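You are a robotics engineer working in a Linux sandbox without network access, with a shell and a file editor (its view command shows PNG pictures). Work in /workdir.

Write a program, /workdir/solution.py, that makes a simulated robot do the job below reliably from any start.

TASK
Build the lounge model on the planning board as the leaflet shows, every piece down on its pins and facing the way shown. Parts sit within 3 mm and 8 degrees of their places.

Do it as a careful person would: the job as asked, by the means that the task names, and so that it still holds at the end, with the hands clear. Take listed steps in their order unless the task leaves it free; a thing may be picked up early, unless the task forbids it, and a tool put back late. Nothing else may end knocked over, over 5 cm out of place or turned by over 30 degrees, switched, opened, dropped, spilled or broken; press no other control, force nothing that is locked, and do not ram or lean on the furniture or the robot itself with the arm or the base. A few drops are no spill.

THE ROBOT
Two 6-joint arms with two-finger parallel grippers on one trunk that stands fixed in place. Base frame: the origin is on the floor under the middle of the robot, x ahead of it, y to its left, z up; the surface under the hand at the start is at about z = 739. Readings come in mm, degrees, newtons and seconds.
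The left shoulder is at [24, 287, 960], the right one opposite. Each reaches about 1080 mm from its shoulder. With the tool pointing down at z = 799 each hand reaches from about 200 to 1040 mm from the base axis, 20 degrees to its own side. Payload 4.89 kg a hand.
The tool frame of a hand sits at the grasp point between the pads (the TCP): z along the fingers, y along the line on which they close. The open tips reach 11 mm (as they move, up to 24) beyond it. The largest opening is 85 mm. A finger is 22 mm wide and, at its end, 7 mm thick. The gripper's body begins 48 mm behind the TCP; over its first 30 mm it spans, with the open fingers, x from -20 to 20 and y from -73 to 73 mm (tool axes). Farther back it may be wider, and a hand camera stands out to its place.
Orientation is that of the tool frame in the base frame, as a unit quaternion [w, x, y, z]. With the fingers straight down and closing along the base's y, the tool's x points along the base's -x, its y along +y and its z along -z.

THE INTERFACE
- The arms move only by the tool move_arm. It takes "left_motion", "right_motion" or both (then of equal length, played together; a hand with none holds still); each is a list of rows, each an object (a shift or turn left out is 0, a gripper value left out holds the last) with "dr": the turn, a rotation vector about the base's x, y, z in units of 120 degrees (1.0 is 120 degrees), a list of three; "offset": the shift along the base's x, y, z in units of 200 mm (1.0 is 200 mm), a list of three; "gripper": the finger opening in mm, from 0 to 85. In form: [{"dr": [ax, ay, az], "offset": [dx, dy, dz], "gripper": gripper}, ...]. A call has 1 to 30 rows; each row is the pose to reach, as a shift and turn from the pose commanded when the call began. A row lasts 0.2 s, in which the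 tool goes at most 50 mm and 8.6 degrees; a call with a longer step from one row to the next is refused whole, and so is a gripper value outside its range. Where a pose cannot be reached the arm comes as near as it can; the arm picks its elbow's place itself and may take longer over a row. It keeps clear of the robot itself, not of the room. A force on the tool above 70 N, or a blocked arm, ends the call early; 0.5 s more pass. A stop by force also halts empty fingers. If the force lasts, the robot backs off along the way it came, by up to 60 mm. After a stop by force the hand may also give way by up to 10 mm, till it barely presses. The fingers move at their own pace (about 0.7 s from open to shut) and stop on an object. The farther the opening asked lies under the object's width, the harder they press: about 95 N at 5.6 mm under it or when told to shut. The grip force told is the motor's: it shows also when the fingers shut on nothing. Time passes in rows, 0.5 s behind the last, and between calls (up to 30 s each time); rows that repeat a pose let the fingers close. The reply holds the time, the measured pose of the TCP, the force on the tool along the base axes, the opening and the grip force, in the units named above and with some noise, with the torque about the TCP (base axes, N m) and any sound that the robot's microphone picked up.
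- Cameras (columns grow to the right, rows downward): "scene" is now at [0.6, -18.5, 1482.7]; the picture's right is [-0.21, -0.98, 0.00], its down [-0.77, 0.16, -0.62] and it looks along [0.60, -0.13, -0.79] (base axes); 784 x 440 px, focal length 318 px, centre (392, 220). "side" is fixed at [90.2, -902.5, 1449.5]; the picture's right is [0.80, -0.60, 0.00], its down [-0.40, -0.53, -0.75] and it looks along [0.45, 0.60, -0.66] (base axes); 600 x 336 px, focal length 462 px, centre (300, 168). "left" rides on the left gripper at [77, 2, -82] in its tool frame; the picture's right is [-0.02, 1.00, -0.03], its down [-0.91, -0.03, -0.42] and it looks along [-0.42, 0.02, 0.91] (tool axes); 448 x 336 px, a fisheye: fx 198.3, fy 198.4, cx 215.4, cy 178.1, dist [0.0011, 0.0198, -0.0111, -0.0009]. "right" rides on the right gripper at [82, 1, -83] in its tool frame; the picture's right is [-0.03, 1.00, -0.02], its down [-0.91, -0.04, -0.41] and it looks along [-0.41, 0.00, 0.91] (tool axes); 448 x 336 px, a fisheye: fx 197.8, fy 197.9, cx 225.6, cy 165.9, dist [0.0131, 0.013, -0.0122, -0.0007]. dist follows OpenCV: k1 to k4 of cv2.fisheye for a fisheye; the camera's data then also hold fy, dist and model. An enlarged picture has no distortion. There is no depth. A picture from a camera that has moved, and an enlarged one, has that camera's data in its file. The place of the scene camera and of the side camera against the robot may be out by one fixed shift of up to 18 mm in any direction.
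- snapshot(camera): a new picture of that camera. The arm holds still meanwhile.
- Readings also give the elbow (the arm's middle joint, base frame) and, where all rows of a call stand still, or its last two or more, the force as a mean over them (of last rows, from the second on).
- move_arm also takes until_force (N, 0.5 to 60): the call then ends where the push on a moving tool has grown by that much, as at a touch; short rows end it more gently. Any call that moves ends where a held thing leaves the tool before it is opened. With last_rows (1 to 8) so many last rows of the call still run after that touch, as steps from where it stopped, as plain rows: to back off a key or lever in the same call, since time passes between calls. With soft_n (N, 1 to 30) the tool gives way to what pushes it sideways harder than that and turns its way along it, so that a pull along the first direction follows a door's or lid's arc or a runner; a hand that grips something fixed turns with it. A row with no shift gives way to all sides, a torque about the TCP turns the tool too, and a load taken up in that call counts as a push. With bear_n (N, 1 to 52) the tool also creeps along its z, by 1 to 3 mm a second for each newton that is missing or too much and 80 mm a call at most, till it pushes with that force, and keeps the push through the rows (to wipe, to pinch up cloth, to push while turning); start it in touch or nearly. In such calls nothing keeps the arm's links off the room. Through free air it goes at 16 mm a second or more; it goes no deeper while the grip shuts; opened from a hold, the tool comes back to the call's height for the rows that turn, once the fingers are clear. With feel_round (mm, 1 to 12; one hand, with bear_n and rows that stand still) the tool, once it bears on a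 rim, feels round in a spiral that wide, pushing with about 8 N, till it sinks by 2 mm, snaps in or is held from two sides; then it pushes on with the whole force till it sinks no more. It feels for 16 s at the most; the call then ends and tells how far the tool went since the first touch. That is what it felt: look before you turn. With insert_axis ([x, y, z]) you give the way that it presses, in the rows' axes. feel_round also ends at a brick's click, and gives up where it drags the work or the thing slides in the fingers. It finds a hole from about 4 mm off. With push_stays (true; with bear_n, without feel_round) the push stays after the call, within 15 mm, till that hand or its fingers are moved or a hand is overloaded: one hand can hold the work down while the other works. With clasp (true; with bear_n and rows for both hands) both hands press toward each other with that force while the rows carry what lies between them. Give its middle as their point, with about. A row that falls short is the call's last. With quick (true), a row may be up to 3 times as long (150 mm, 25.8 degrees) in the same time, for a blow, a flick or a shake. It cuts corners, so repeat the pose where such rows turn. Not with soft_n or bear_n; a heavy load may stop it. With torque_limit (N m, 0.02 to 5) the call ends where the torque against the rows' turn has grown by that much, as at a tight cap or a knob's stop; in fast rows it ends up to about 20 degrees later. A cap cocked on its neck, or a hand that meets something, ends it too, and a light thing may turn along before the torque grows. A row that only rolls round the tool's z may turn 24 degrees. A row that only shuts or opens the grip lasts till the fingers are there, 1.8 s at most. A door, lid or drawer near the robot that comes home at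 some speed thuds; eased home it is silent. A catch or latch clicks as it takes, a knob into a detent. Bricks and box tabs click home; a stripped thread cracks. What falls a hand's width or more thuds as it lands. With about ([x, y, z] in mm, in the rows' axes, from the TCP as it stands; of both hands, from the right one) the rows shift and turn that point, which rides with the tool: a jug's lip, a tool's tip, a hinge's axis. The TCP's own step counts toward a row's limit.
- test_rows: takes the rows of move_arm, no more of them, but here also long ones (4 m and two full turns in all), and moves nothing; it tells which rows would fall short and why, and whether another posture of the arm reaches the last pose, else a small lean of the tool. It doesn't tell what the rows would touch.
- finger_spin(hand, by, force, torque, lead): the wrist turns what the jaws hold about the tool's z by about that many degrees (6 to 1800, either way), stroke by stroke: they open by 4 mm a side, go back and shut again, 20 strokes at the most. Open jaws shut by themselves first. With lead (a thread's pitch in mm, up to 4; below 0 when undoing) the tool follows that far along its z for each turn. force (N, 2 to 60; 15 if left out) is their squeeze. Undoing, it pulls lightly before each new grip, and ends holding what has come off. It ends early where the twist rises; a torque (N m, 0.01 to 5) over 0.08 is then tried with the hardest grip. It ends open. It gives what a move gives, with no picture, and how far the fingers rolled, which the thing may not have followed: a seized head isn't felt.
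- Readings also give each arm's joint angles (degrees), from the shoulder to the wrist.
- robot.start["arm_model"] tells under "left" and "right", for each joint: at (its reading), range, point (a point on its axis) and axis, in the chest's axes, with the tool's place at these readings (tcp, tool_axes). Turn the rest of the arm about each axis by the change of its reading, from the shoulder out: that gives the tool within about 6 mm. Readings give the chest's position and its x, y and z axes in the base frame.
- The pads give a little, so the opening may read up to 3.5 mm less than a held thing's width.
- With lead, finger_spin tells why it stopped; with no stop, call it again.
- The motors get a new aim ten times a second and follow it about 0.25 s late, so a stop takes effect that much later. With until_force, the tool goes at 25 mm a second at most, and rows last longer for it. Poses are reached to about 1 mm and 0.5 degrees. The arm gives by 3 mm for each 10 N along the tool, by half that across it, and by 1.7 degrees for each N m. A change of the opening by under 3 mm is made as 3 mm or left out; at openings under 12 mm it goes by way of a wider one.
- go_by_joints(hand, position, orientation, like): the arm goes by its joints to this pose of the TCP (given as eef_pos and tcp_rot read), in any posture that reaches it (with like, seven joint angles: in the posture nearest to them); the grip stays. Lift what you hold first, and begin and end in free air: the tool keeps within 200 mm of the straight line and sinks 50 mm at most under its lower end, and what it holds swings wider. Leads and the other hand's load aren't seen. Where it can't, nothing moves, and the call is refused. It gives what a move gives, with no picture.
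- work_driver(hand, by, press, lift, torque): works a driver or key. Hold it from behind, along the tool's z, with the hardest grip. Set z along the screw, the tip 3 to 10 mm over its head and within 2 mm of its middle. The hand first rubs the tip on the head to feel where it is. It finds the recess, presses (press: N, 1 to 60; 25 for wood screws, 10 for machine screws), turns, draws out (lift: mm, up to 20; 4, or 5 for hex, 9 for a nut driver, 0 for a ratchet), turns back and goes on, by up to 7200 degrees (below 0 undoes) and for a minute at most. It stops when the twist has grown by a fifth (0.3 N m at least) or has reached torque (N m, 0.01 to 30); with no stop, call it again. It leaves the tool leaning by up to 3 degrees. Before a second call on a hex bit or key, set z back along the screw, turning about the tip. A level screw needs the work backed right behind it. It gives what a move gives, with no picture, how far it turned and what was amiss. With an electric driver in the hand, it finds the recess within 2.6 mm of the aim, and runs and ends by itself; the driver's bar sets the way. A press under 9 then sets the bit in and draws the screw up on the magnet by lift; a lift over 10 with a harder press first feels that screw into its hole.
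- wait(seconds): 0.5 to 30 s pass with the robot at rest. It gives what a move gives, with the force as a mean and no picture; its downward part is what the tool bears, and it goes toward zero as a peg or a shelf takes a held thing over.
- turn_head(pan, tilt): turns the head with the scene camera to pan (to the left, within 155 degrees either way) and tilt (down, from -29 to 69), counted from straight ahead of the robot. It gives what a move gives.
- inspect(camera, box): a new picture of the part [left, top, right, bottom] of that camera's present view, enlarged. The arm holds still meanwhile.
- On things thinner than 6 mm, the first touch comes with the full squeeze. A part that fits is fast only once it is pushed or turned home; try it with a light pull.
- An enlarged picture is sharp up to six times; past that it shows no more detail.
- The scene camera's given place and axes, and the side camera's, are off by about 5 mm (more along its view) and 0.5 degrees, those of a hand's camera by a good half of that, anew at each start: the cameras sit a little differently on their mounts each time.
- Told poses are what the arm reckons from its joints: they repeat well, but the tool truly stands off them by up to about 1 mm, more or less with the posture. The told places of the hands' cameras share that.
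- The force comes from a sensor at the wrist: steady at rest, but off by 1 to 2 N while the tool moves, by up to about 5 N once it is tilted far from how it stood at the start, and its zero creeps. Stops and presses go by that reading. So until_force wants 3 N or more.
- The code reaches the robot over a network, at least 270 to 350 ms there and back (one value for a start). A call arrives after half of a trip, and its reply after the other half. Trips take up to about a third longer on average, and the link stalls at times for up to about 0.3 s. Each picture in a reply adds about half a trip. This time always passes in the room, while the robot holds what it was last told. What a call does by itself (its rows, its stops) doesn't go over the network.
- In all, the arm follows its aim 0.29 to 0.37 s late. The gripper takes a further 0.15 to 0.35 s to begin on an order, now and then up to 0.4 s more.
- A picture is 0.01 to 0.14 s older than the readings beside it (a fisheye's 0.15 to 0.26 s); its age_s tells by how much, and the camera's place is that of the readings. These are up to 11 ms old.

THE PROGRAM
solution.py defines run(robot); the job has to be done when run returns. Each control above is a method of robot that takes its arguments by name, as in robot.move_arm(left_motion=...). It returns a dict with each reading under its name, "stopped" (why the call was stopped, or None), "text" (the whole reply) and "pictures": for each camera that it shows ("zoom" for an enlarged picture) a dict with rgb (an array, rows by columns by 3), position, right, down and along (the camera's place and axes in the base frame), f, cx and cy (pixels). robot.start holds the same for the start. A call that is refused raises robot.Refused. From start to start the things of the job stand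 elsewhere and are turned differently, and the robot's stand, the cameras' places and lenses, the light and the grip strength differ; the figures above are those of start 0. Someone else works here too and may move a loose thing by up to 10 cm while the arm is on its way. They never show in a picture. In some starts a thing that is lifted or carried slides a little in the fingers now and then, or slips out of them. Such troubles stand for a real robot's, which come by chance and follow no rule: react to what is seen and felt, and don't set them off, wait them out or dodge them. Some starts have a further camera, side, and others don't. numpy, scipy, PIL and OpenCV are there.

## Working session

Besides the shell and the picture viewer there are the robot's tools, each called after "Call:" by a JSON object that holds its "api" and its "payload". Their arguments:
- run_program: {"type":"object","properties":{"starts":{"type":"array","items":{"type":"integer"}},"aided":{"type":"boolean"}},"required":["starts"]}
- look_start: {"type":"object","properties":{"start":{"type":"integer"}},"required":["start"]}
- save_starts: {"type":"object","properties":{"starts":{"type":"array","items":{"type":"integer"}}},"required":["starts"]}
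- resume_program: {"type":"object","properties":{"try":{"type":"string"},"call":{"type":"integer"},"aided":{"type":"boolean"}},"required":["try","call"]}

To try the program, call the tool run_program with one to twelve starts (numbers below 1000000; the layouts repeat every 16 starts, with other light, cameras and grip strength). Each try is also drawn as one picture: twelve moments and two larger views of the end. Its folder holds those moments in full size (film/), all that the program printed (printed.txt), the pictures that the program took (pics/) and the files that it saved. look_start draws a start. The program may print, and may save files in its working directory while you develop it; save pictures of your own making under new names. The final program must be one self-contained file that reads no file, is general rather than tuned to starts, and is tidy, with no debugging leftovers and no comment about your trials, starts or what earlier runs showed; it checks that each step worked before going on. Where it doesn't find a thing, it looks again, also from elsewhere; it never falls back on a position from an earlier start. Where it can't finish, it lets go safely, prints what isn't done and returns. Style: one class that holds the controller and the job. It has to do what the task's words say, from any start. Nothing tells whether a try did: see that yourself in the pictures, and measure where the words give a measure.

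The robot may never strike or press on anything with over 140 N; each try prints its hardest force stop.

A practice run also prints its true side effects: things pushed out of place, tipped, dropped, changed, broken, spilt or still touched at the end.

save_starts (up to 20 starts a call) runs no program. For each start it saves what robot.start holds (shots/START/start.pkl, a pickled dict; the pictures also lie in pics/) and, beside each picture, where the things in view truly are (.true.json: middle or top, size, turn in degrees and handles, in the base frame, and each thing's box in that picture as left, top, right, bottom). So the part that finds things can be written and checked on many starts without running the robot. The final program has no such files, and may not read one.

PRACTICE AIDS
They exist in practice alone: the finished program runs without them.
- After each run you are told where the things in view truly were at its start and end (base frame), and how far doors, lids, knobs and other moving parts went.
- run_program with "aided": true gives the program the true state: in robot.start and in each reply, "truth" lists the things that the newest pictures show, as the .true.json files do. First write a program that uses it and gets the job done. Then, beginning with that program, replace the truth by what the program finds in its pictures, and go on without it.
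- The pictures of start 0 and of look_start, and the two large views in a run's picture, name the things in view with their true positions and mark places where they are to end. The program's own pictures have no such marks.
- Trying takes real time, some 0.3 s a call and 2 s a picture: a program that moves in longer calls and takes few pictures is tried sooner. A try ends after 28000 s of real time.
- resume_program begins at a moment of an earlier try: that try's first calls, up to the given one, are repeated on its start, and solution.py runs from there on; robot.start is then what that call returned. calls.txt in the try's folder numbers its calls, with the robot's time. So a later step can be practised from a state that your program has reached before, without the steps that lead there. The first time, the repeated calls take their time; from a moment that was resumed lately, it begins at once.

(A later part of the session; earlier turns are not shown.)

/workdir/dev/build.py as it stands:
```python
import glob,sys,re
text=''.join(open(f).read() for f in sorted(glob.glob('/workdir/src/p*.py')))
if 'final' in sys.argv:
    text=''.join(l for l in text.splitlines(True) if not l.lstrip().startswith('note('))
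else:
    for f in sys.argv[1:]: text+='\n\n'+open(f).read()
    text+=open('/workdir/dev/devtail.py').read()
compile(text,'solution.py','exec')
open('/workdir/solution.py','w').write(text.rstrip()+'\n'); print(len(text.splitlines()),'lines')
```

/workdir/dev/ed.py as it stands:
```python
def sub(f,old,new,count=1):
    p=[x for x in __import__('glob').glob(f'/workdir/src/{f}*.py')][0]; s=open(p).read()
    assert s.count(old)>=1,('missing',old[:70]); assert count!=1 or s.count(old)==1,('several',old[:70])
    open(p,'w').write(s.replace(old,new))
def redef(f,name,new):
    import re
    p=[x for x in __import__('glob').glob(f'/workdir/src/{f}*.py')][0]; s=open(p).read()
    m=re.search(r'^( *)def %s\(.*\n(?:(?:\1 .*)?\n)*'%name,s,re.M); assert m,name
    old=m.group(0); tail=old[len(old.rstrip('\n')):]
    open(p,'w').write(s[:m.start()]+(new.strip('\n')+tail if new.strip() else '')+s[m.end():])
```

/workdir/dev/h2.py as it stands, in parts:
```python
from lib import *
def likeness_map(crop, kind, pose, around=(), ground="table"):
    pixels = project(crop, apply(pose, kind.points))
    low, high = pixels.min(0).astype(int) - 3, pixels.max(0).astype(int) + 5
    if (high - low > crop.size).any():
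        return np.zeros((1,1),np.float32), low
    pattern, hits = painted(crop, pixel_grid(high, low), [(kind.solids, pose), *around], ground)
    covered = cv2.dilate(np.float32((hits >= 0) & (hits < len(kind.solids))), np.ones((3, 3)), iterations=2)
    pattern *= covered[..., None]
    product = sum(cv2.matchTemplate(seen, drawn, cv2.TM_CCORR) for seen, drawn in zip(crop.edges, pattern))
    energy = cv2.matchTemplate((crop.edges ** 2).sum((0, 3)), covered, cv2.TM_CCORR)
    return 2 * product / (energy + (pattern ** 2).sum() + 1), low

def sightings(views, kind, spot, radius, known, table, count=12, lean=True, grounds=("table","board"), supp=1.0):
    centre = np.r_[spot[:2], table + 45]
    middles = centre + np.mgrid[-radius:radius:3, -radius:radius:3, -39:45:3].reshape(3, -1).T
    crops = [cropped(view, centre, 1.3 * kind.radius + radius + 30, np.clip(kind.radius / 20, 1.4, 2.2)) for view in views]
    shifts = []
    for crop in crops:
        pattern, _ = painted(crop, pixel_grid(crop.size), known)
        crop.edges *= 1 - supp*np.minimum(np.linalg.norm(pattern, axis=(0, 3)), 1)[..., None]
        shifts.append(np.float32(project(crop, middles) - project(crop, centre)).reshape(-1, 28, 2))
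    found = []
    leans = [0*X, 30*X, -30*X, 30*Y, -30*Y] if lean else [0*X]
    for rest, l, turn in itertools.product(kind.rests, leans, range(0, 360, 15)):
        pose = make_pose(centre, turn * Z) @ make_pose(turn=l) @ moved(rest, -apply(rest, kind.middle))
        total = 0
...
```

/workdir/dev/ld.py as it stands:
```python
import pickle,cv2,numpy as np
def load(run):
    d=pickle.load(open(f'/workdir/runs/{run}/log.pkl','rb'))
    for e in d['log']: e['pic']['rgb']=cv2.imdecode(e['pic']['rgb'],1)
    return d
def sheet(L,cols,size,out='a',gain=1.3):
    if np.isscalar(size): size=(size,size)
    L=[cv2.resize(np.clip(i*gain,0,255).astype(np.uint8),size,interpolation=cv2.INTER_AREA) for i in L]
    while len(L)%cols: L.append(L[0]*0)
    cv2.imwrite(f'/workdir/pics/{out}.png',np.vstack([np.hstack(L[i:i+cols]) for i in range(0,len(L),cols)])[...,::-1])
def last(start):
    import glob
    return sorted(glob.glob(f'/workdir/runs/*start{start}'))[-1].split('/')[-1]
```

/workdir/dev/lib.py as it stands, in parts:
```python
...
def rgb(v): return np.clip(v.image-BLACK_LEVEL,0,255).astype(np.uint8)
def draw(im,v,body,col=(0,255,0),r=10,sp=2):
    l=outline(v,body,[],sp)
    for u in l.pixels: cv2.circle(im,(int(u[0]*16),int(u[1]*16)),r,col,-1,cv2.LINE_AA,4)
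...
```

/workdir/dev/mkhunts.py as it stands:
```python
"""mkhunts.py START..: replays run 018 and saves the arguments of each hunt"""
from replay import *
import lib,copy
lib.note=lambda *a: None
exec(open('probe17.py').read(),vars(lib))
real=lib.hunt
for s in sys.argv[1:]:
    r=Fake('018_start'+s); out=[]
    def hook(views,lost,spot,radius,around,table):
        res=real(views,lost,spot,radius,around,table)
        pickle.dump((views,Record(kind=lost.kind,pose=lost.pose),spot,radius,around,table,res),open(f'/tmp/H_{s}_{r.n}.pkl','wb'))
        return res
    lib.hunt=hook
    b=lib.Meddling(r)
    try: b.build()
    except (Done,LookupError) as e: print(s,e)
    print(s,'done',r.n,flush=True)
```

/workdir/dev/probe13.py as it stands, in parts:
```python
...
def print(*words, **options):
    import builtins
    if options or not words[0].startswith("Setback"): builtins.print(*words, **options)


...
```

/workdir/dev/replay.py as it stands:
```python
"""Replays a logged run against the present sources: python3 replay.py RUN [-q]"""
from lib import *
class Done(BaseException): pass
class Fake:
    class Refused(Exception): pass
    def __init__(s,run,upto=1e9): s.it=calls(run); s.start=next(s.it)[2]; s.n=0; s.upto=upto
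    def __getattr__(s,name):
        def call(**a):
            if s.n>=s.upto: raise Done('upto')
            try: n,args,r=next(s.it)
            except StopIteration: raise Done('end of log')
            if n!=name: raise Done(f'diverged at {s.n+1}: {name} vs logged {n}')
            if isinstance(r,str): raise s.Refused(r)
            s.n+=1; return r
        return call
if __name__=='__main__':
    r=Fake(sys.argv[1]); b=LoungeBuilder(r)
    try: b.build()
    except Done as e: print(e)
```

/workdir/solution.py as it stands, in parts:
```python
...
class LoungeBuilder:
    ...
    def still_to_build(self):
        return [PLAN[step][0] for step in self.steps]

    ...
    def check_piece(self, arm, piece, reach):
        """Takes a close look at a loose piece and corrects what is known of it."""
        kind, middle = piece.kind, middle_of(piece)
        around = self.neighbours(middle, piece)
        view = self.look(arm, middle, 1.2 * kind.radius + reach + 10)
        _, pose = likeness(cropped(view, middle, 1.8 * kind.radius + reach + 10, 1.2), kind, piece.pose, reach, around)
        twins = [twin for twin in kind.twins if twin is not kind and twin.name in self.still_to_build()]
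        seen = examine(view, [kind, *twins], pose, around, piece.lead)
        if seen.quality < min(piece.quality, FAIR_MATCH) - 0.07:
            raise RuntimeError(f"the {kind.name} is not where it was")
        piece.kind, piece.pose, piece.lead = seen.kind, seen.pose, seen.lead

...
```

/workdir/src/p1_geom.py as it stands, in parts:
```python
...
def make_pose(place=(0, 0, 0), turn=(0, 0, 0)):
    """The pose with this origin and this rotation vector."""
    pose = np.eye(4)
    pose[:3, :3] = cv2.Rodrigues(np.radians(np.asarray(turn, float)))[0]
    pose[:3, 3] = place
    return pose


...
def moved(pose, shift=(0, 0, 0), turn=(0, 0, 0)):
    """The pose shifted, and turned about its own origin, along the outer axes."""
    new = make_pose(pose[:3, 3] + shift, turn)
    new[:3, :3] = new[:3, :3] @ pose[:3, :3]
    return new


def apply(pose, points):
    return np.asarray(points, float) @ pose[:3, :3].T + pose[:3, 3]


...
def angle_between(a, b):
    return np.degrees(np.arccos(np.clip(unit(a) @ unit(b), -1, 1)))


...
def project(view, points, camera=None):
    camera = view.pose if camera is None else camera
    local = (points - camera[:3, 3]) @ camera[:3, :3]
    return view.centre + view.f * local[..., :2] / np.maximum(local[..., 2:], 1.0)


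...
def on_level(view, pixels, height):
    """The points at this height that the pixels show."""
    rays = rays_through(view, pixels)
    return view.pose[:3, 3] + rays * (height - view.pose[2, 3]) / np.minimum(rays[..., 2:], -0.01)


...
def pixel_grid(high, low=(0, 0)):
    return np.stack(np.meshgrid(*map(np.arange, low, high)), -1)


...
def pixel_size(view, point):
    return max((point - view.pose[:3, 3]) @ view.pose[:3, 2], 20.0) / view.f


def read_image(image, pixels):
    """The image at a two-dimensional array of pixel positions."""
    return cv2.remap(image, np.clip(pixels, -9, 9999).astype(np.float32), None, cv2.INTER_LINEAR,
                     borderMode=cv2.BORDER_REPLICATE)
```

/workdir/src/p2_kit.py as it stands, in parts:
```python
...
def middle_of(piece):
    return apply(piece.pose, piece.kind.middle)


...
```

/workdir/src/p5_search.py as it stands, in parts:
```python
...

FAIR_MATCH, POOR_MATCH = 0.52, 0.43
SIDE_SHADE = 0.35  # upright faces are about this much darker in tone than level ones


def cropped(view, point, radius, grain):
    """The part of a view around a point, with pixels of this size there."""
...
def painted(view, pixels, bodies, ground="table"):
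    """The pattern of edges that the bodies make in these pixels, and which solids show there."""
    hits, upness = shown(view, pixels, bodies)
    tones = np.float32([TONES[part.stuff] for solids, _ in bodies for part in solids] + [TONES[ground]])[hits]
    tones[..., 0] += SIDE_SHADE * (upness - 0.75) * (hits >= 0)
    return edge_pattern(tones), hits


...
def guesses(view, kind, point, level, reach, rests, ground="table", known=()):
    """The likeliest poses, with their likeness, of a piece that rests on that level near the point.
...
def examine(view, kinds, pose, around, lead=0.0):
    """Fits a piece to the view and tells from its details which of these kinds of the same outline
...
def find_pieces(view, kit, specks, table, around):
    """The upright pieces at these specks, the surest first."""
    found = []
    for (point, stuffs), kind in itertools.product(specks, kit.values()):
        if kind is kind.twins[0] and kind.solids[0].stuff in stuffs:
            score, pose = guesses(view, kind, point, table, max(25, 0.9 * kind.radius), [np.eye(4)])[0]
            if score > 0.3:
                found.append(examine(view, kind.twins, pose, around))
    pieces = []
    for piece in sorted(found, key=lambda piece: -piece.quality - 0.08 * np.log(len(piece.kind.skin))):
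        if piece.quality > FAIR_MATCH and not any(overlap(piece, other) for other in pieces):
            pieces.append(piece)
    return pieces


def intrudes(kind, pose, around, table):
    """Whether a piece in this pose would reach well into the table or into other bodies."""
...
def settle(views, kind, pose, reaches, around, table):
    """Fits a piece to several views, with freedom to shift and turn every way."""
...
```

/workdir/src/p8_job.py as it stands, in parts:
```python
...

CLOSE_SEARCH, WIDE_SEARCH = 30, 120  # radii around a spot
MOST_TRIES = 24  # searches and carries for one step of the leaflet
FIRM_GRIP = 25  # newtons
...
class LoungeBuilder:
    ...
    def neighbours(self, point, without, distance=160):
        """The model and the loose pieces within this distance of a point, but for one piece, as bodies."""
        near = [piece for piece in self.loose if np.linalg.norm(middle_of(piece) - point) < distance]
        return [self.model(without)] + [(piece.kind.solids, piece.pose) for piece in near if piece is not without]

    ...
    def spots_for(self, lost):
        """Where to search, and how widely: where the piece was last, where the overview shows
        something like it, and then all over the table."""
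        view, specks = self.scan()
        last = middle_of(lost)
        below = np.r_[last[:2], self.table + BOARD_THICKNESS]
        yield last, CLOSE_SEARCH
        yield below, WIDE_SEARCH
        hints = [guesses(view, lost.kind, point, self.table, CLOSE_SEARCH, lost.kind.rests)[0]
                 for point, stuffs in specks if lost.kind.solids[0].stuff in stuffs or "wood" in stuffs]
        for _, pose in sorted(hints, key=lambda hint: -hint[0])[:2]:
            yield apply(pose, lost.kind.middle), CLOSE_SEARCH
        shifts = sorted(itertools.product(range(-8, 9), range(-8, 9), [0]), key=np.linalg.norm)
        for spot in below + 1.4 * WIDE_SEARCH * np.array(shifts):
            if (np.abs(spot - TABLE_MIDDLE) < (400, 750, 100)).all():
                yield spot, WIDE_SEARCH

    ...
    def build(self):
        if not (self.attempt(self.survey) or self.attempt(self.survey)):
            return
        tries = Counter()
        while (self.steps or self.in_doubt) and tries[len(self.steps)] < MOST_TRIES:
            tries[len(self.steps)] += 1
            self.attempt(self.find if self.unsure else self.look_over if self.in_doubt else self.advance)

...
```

```bash
cd /workdir/dev; export OMP_NUM_THREADS=1 OPENBLAS_NUM_THREADS=1; cp -r ../src ../bak/src_018b; python3 - <<'E'
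from ed import *
redef('p5','likeness','''
def likeness_map(crop, kind, pose, around=(), ground="table"):
    """How like the piece the crop looks, up to 1, for each shift of the piece in the picture;
    and the pixel of that map that stands for no shift."""
    pixels = project(crop, apply(pose, kind.points))
    low, high = pixels.min(0).astype(int) - 3, pixels.max(0).astype(int) + 5
    if (high - low > crop.size).any():
        return np.zeros((1, 1), np.float32), 0 * low
    pattern, hits = painted(crop, pixel_grid(high, low), [(kind.solids, pose), *around], ground)
    covered = cv2.dilate(np.float32((hits >= 0) & (hits < len(kind.solids))), np.ones((3, 3)), iterations=2)
    pattern *= covered[..., None]
    product = sum(cv2.matchTemplate(seen, drawn, cv2.TM_CCORR) for seen, drawn in zip(crop.edges, pattern))
    energy = cv2.matchTemplate((crop.edges ** 2).sum((0, 3)), covered, cv2.TM_CCORR)
    return 2 * product / (energy + (pattern ** 2).sum() + 1), low


def likeness(crop, kind, pose, reach, around=()):
    """The best likeness when the piece is slid by up to reach, and the pose that has it."""
    scores, origin = likeness_map(crop, kind, pose, around)
    shifts = pixel_grid(scores.shape[::-1]) - origin
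    scores[np.linalg.norm(shifts, axis=2) * pixel_size(crop, pose[:3, 3]) > reach] = -1
    middle = apply(pose, kind.middle)
    found = on_level(crop, project(crop, middle) + shifts.reshape(-1, 2)[scores.argmax()], middle[2])
    return float(scores.max()), moved(pose, found - middle)
''')
redef('p5','guesses','''
def coarse_crop(view, kind, point, reach):
    """A crop that is just fine enough to spot the piece within reach of the point."""
    return cropped(view, point, 1.3 * kind.radius + reach + 8, np.clip(kind.radius / 20, 1.4, 2.2))


def turns_to_try(kind, rest):
    """The piece in this rest, turned about the vertical in all ways that look different."""
    whole = 360 / (kind.similar or 360) if abs(rest[2, 2]) > 0.99 else 360
    return [make_pose(turn=turn * Z) @ rest for turn in np.arange(0, whole, 10 if kind.radius > 50 else 15)]


def best_guess(view, kind, point, table, reach, rests):
    """The likeliest pose, after its likeness, of a piece that rests on the table near the point."""
    crop, found = coarse_crop(view, kind, point, reach), []
    for rest in rests:
        for pose in turns_to_try(kind, moved(rest, table * Z)):
            middle = apply(pose, kind.middle)
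            pose = moved(pose, on_level(view, project(view, point), middle[2]) - middle)
            found.append(likeness(crop, kind, pose, reach))
    return max(found, key=lambda guess: guess[0])
''')
sub('p5','guesses(view, kind, point, table, max(25, 0.9 * kind.radius), [np.eye(4)])[0]','best_guess(view, kind, point, table, max(25, 0.9 * kind.radius), kind.rests[:1])')
sub('p8','guesses(view, lost.kind, point, self.table, CLOSE_SEARCH, lost.kind.rests)[0]','best_guess(view, lost.kind, point, self.table, CLOSE_SEARCH, lost.kind.rests)')
redef('p5','hunt','''
def sightings(views, kind, centre, radius, rests, known):
    """For each rest and turn of a piece, the place around the centre where the views together look
    most like it, the likeliest first. The edges of known bodies are left out of account."""
    shifts = np.mgrid[-radius:radius:3, -radius:radius:3, -39:45:3]
    shifts = shifts.reshape(3, -1, shifts.shape[-1]).T
    crops = [coarse_crop(view, kind, centre, radius + 22) for view in views]
    for crop in crops:
        pattern, _ = painted(crop, pixel_grid(crop.size), known)
        crop.edges *= 1 - np.minimum(np.linalg.norm(pattern, axis=(0, 3)), 1)[..., None]
        crop.shifts = np.float32(project(crop, centre + shifts) - project(crop, centre))

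    def scores_in(crop, pose):
        maps, origins = zip(*[likeness_map(crop, kind, pose, ground=ground) for ground in ("table", "board")])
        return read_image(cv2.dilate(np.max(maps, 0), None), crop.shifts + np.float32(origins[0]))

    found = {}
    for rest in rests:
        for pose in turns_to_try(kind, rest):
            pose = moved(pose, centre - apply(pose, kind.middle))
            scores = sum(scores_in(crop, pose) for crop in crops)
            found[round(float(scores.max()), 3)] = moved(pose, shifts.reshape(-1, 3)[scores.argmax()])
    return [found[score] for score in sorted(found, reverse=True)]


def hunt(views, lost, spot, radius, around, table):
    """The best match for a lost piece that may lie any way up, and on top of things, near the spot."""
    kind = lost.kind

    def turned_over(piece, turn):
        return piece.pose @ make_pose(kind.middle, turn) @ make_pose(-kind.middle)

    leans = [0 * X, 30 * X, -30 * X, 30 * Y, -30 * Y] if radius <= CLOSE_SEARCH else [0 * X]
    rests = [make_pose(turn=lean) @ rest for lean in leans for rest in kind.rests]
    poses = sightings(views, kind, np.r_[spot[:2], table + 45], radius, rests, around)
    poses = list(itertools.islice((pose for pose in poses if not intrudes(kind, pose, around, table)), 10))
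    if np.linalg.norm(middle_of(lost) - spot) < radius:
        poses.append(lost.pose)
    found = [settle(views, kind, pose, reaches, around, table) for pose in poses for reaches in ((7, 4, 2), (3, 2))]
    for angles in ((-25, 25), (90, 180, 270), (90, 180, 270), (-3, 3)):
        best = max(found, key=lambda piece: piece.quality)
        found += [settle(views, kind, turned_over(best, angle * axis), (6, 3, 1.5), around, table)
                  for axis in np.eye(3) for angle in angles]
    return max(found, key=lambda piece: piece.quality)
''')
sub('p8','CLOSE_SEARCH, WIDE_SEARCH = 30, 120  # radii around a spot\n','')
sub('p5','FAIR_MATCH, POOR_MATCH = 0.52, 0.43\n','FAIR_MATCH, POOR_MATCH = 0.52, 0.43\nCLOSE_SEARCH, WIDE_SEARCH = 30, 120  # radii around a spot\n')
E
cat > t19.py <<'E'
"""t19.py K N: hunt benchmark, part K of N"""
from lib import *
k,n=map(int,sys.argv[1:3])
for f in sorted(glob.glob('/tmp/H_*.pkl'))[k::n]:
    views,lost,spot,radius,around,table,res=pickle.load(open(f,'rb'))
    t=time.process_time(); new=hunt(views,lost,spot,radius,around,table); t=time.process_time()-t
    print(f[7:-4],lost.kind.name.replace(' ','_'),radius,'%.2f %.2f d %.0f tilt %.0f %.0f t %.0f'%(res.quality,new.quality,np.linalg.norm(middle_of(new)-middle_of(res)),angle_between(res.pose[:3,2],Z),angle_between(new.pose[:3,2],Z),t),flush=True)
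E
while pgrep -f mkhunts.py >/dev/null; do sleep 5; done; ls /tmp/H_* | wc -l
python3 t19.py 0 2 > /tmp/b0.log 2>&1 & python3 t19.py 1 2 > /tmp/b1.log 2>&1; wait
```

```text
128
Still running in the background as job /tmp/bash_jobs.1000/669bbe12d091 (pid 8598).
```

```bash
cat /tmp/b0.log /tmp/b1.log | wc -l; sleep 570; cat /tmp/b0.log /tmp/b1.log | wc -l
```

```text
59
110
```

```bash
cat /tmp/b0.log /tmp/b1.log | sort | awk '{if (($4>0.42||$5>0.42)) {n++; if ($7>2 || ($4-$5)^2>0.0009) print; else same++}} END {print n, same}'; cat /tmp/b0.log /tmp/b1.log | awk '{s+=$NF; if($NF>m)m=$NF} END {print s/NR,m}'
```

```text
178_125 seat 30 0.81 0.15 d 52 tilt 1 124 t 28
181_721 table_top 30 0.25 0.77 d 28 tilt 68 3 t 20
182_525 corner_backrest 30 -0.67 0.61 d 32 tilt 6 1 t 26
182_538 corner_backrest 30 0.21 0.58 d 27 tilt 9 0 t 27
182_544 corner_backrest 120 0.19 0.65 d 115 tilt 90 1 t 14
182_562 corner_backrest 120 0.24 0.60 d 111 tilt 99 0 t 14
182_575 corner_backrest 120 0.26 0.48 d 189 tilt 91 167 t 13
184_484 armrest 30 0.41 0.67 d 24 tilt 18 86 t 21
184_497 armrest 30 0.45 0.68 d 8 tilt 25 85 t 21
184_529 armrest 30 0.27 0.73 d 43 tilt 89 89 t 21
184_573 table_top 30 0.35 0.61 d 41 tilt 107 33 t 20
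184_586 table_top 30 0.42 0.62 d 40 tilt 93 34 t 20
184_592 table_top 120 0.36 0.49 d 65 tilt 83 51 t 9
184_618 table_top 120 0.28 0.46 d 79 tilt 79 71 t 9
90 76
21.6328 50
```

```bash
cd /workdir/dev; export OMP_NUM_THREADS=1 OPENBLAS_NUM_THREADS=1; python3 - <<'E'
from lib import *
S=[]
for n in ('178_125','182_575'):
    views,lost,spot,radius,around,table,res=pickle.load(open(f'/tmp/H_{n}.pkl','rb'))
    b=hunt(views,lost,spot,radius,around,table)
    print(spot,table,middle_of(res),middle_of(b))
    for v in views:
        im=rgb(v).copy(); draw(im,v,(b.kind.solids,b.pose),r=14); S.append(im)
sheet(S,3,360,gain=1)
E
```

```text
[701.57 452.92 746.11] 730.8865138712604 [710.09 520.56 746.02] [674.51 484.68 757.22]
[719.24 -96.95 767.97] 747.9703984222803 [812.29 -96.49 778.15] [635.03 -32.74 785.23]
```

View /workdir/pics/a.png

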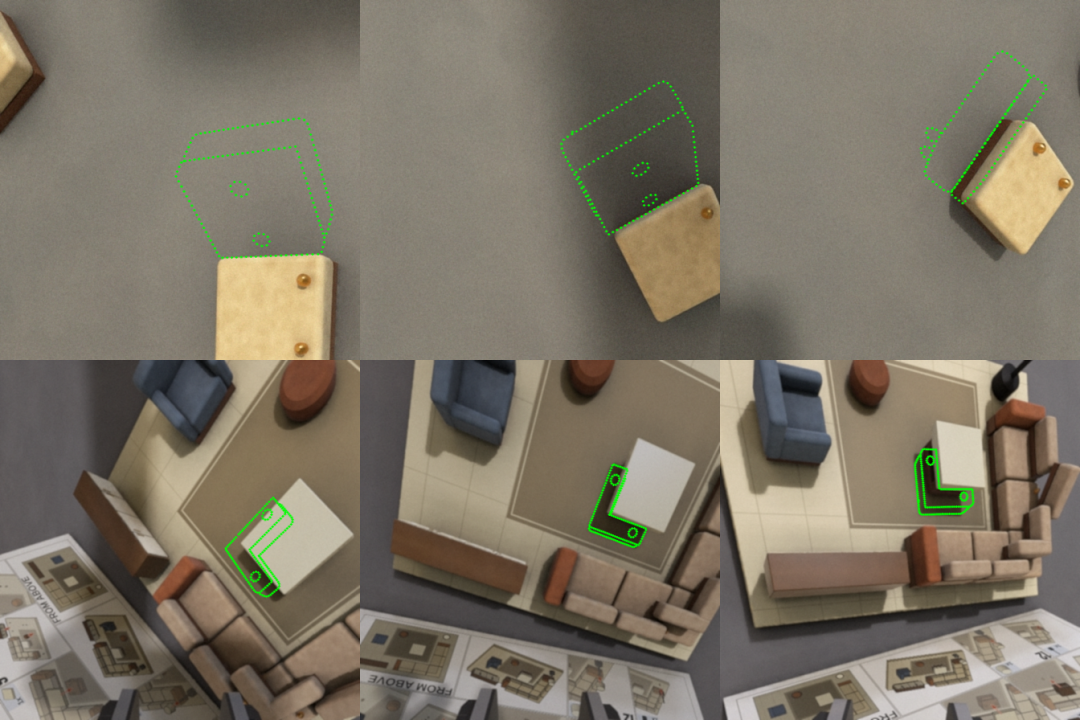

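```bash
cd /workdir/dev; export OMP_NUM_THREADS=1 OPENBLAS_NUM_THREADS=1; cat > t20.py <<'E'
from replay import *
import lib,copy
lib.note=lambda *a: None
exec(open('probe17.py').read(),vars(lib))
s=sys.argv[1]; r=Fake('018_start'+s)
def hook(views,lost,*a):
    res=pickle.load(open(f'/tmp/H_{s}_{r.n}.pkl','rb'))[-1]; res.kind=lost.kind; return res
lib.hunt=hook
class B(lib.Meddling):
    def look(self,*a):
        self.v=super().look(*a); return self.v
    def check_piece(self,arm,piece,reach):
        p0,kind,lead,q0=piece.pose,piece.kind,piece.lead,piece.quality; around=self.neighbours(middle_of(piece),piece)
        try: super().check_piece(arm,piece,reach)
        finally:
            view=self.v; middle=apply(p0,kind.middle)
            _, pose = likeness(cropped(view, middle, 1.8 * kind.radius + reach + 10, 1.2), kind, p0, reach, around)
            a=examine(view,[kind],pose,around,lead); b=examine(view,[kind],p0,around,lead)
            d=np.linalg.norm(middle_of(a)-middle_of(b))
            if d>0.5 or a.quality<0.5: print(r.n,kind.name,reach,'q0 %.2f'%q0,'A %.2f'%a.quality,(middle_of(a)-middle)[:2],'B %.2f'%b.quality,(middle_of(b)-middle)[:2],flush=True)
try: B(r).build()
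except (Done,LookupError) as e: print(s,e)
E
(timeout 560 python3 t20.py 181 | grep -v "Setb\|MEDD" > /tmp/c1.log) & timeout 560 python3 t20.py 183 | grep -v "Setb\|MEDD" > /tmp/c2.log; wait; cat /tmp/c1.log /tmp/c2.log
```

```text
532 armrest 20 q0 0.64 A 0.34 [ -2.35   1.06] B 0.32 [ -3.82   2.40]
548 armrest 20 q0 0.61 A 0.49 [ -0.06   0.48] B 0.49 [ -0.06   0.48]
550 armrest 6 q0 0.61 A 0.39 [ -6.44  -0.64] B 0.55 [  0.22   0.22]
566 armrest 20 q0 0.63 A 0.28 [ -4.60   1.12] B 0.26 [ -2.30   1.59]
582 armrest 20 q0 0.65 A 0.49 [ -0.13   0.83] B 0.49 [ -0.21   0.85]
418 armrest 6 q0 0.64 A 0.39 [-11.71   2.48] B 0.38 [  1.16   0.15]
436 armrest 6 q0 0.67 A 0.40 [-13.14   2.63] B 0.49 [  1.05   0.07]
455 armrest 6 q0 0.68 A 0.43 [-12.44   2.29] B 0.49 [  1.52  -0.09]
748 sideboard 20 q0 0.50 A 0.45 [  0.74   0.22] B 0.45 [  0.74   0.22]
750 sideboard 6 q0 0.50 A 0.44 [ -0.15   0.01] B 0.44 [ -0.15   0.01]
```

```bash
cd /workdir/dev; python3 - <<'E'
from ed import *
sub('p8','''        _, pose = likeness(cropped(view, middle, 1.8 * kind.radius + reach + 10, 1.2), kind, piece.pose, reach, around)
        twins = [twin for twin in kind.twins if twin is not kind and twin.name in self.still_to_build()]
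        seen = examine(view, [kind, *twins], pose, around, piece.lead)
''','''        _, slid = likeness(cropped(view, middle, 1.8 * kind.radius + reach + 10, 1.2), kind, piece.pose, reach, around)
        twins = [twin for twin in kind.twins if twin is not kind and twin.name in self.still_to_build()]
        seen = max((examine(view, [kind, *twins], pose, around, piece.lead) for pose in (slid, piece.pose)),
                   key=lambda match: match.quality)
''')
E
python3 build.py final; cp -r ../src ../bak/src_019; cd ..; awk 'length>120' solution.py | wc -l; grep -n "note(\|guesses(" solution.py
```

```text
1828 lines
0
```

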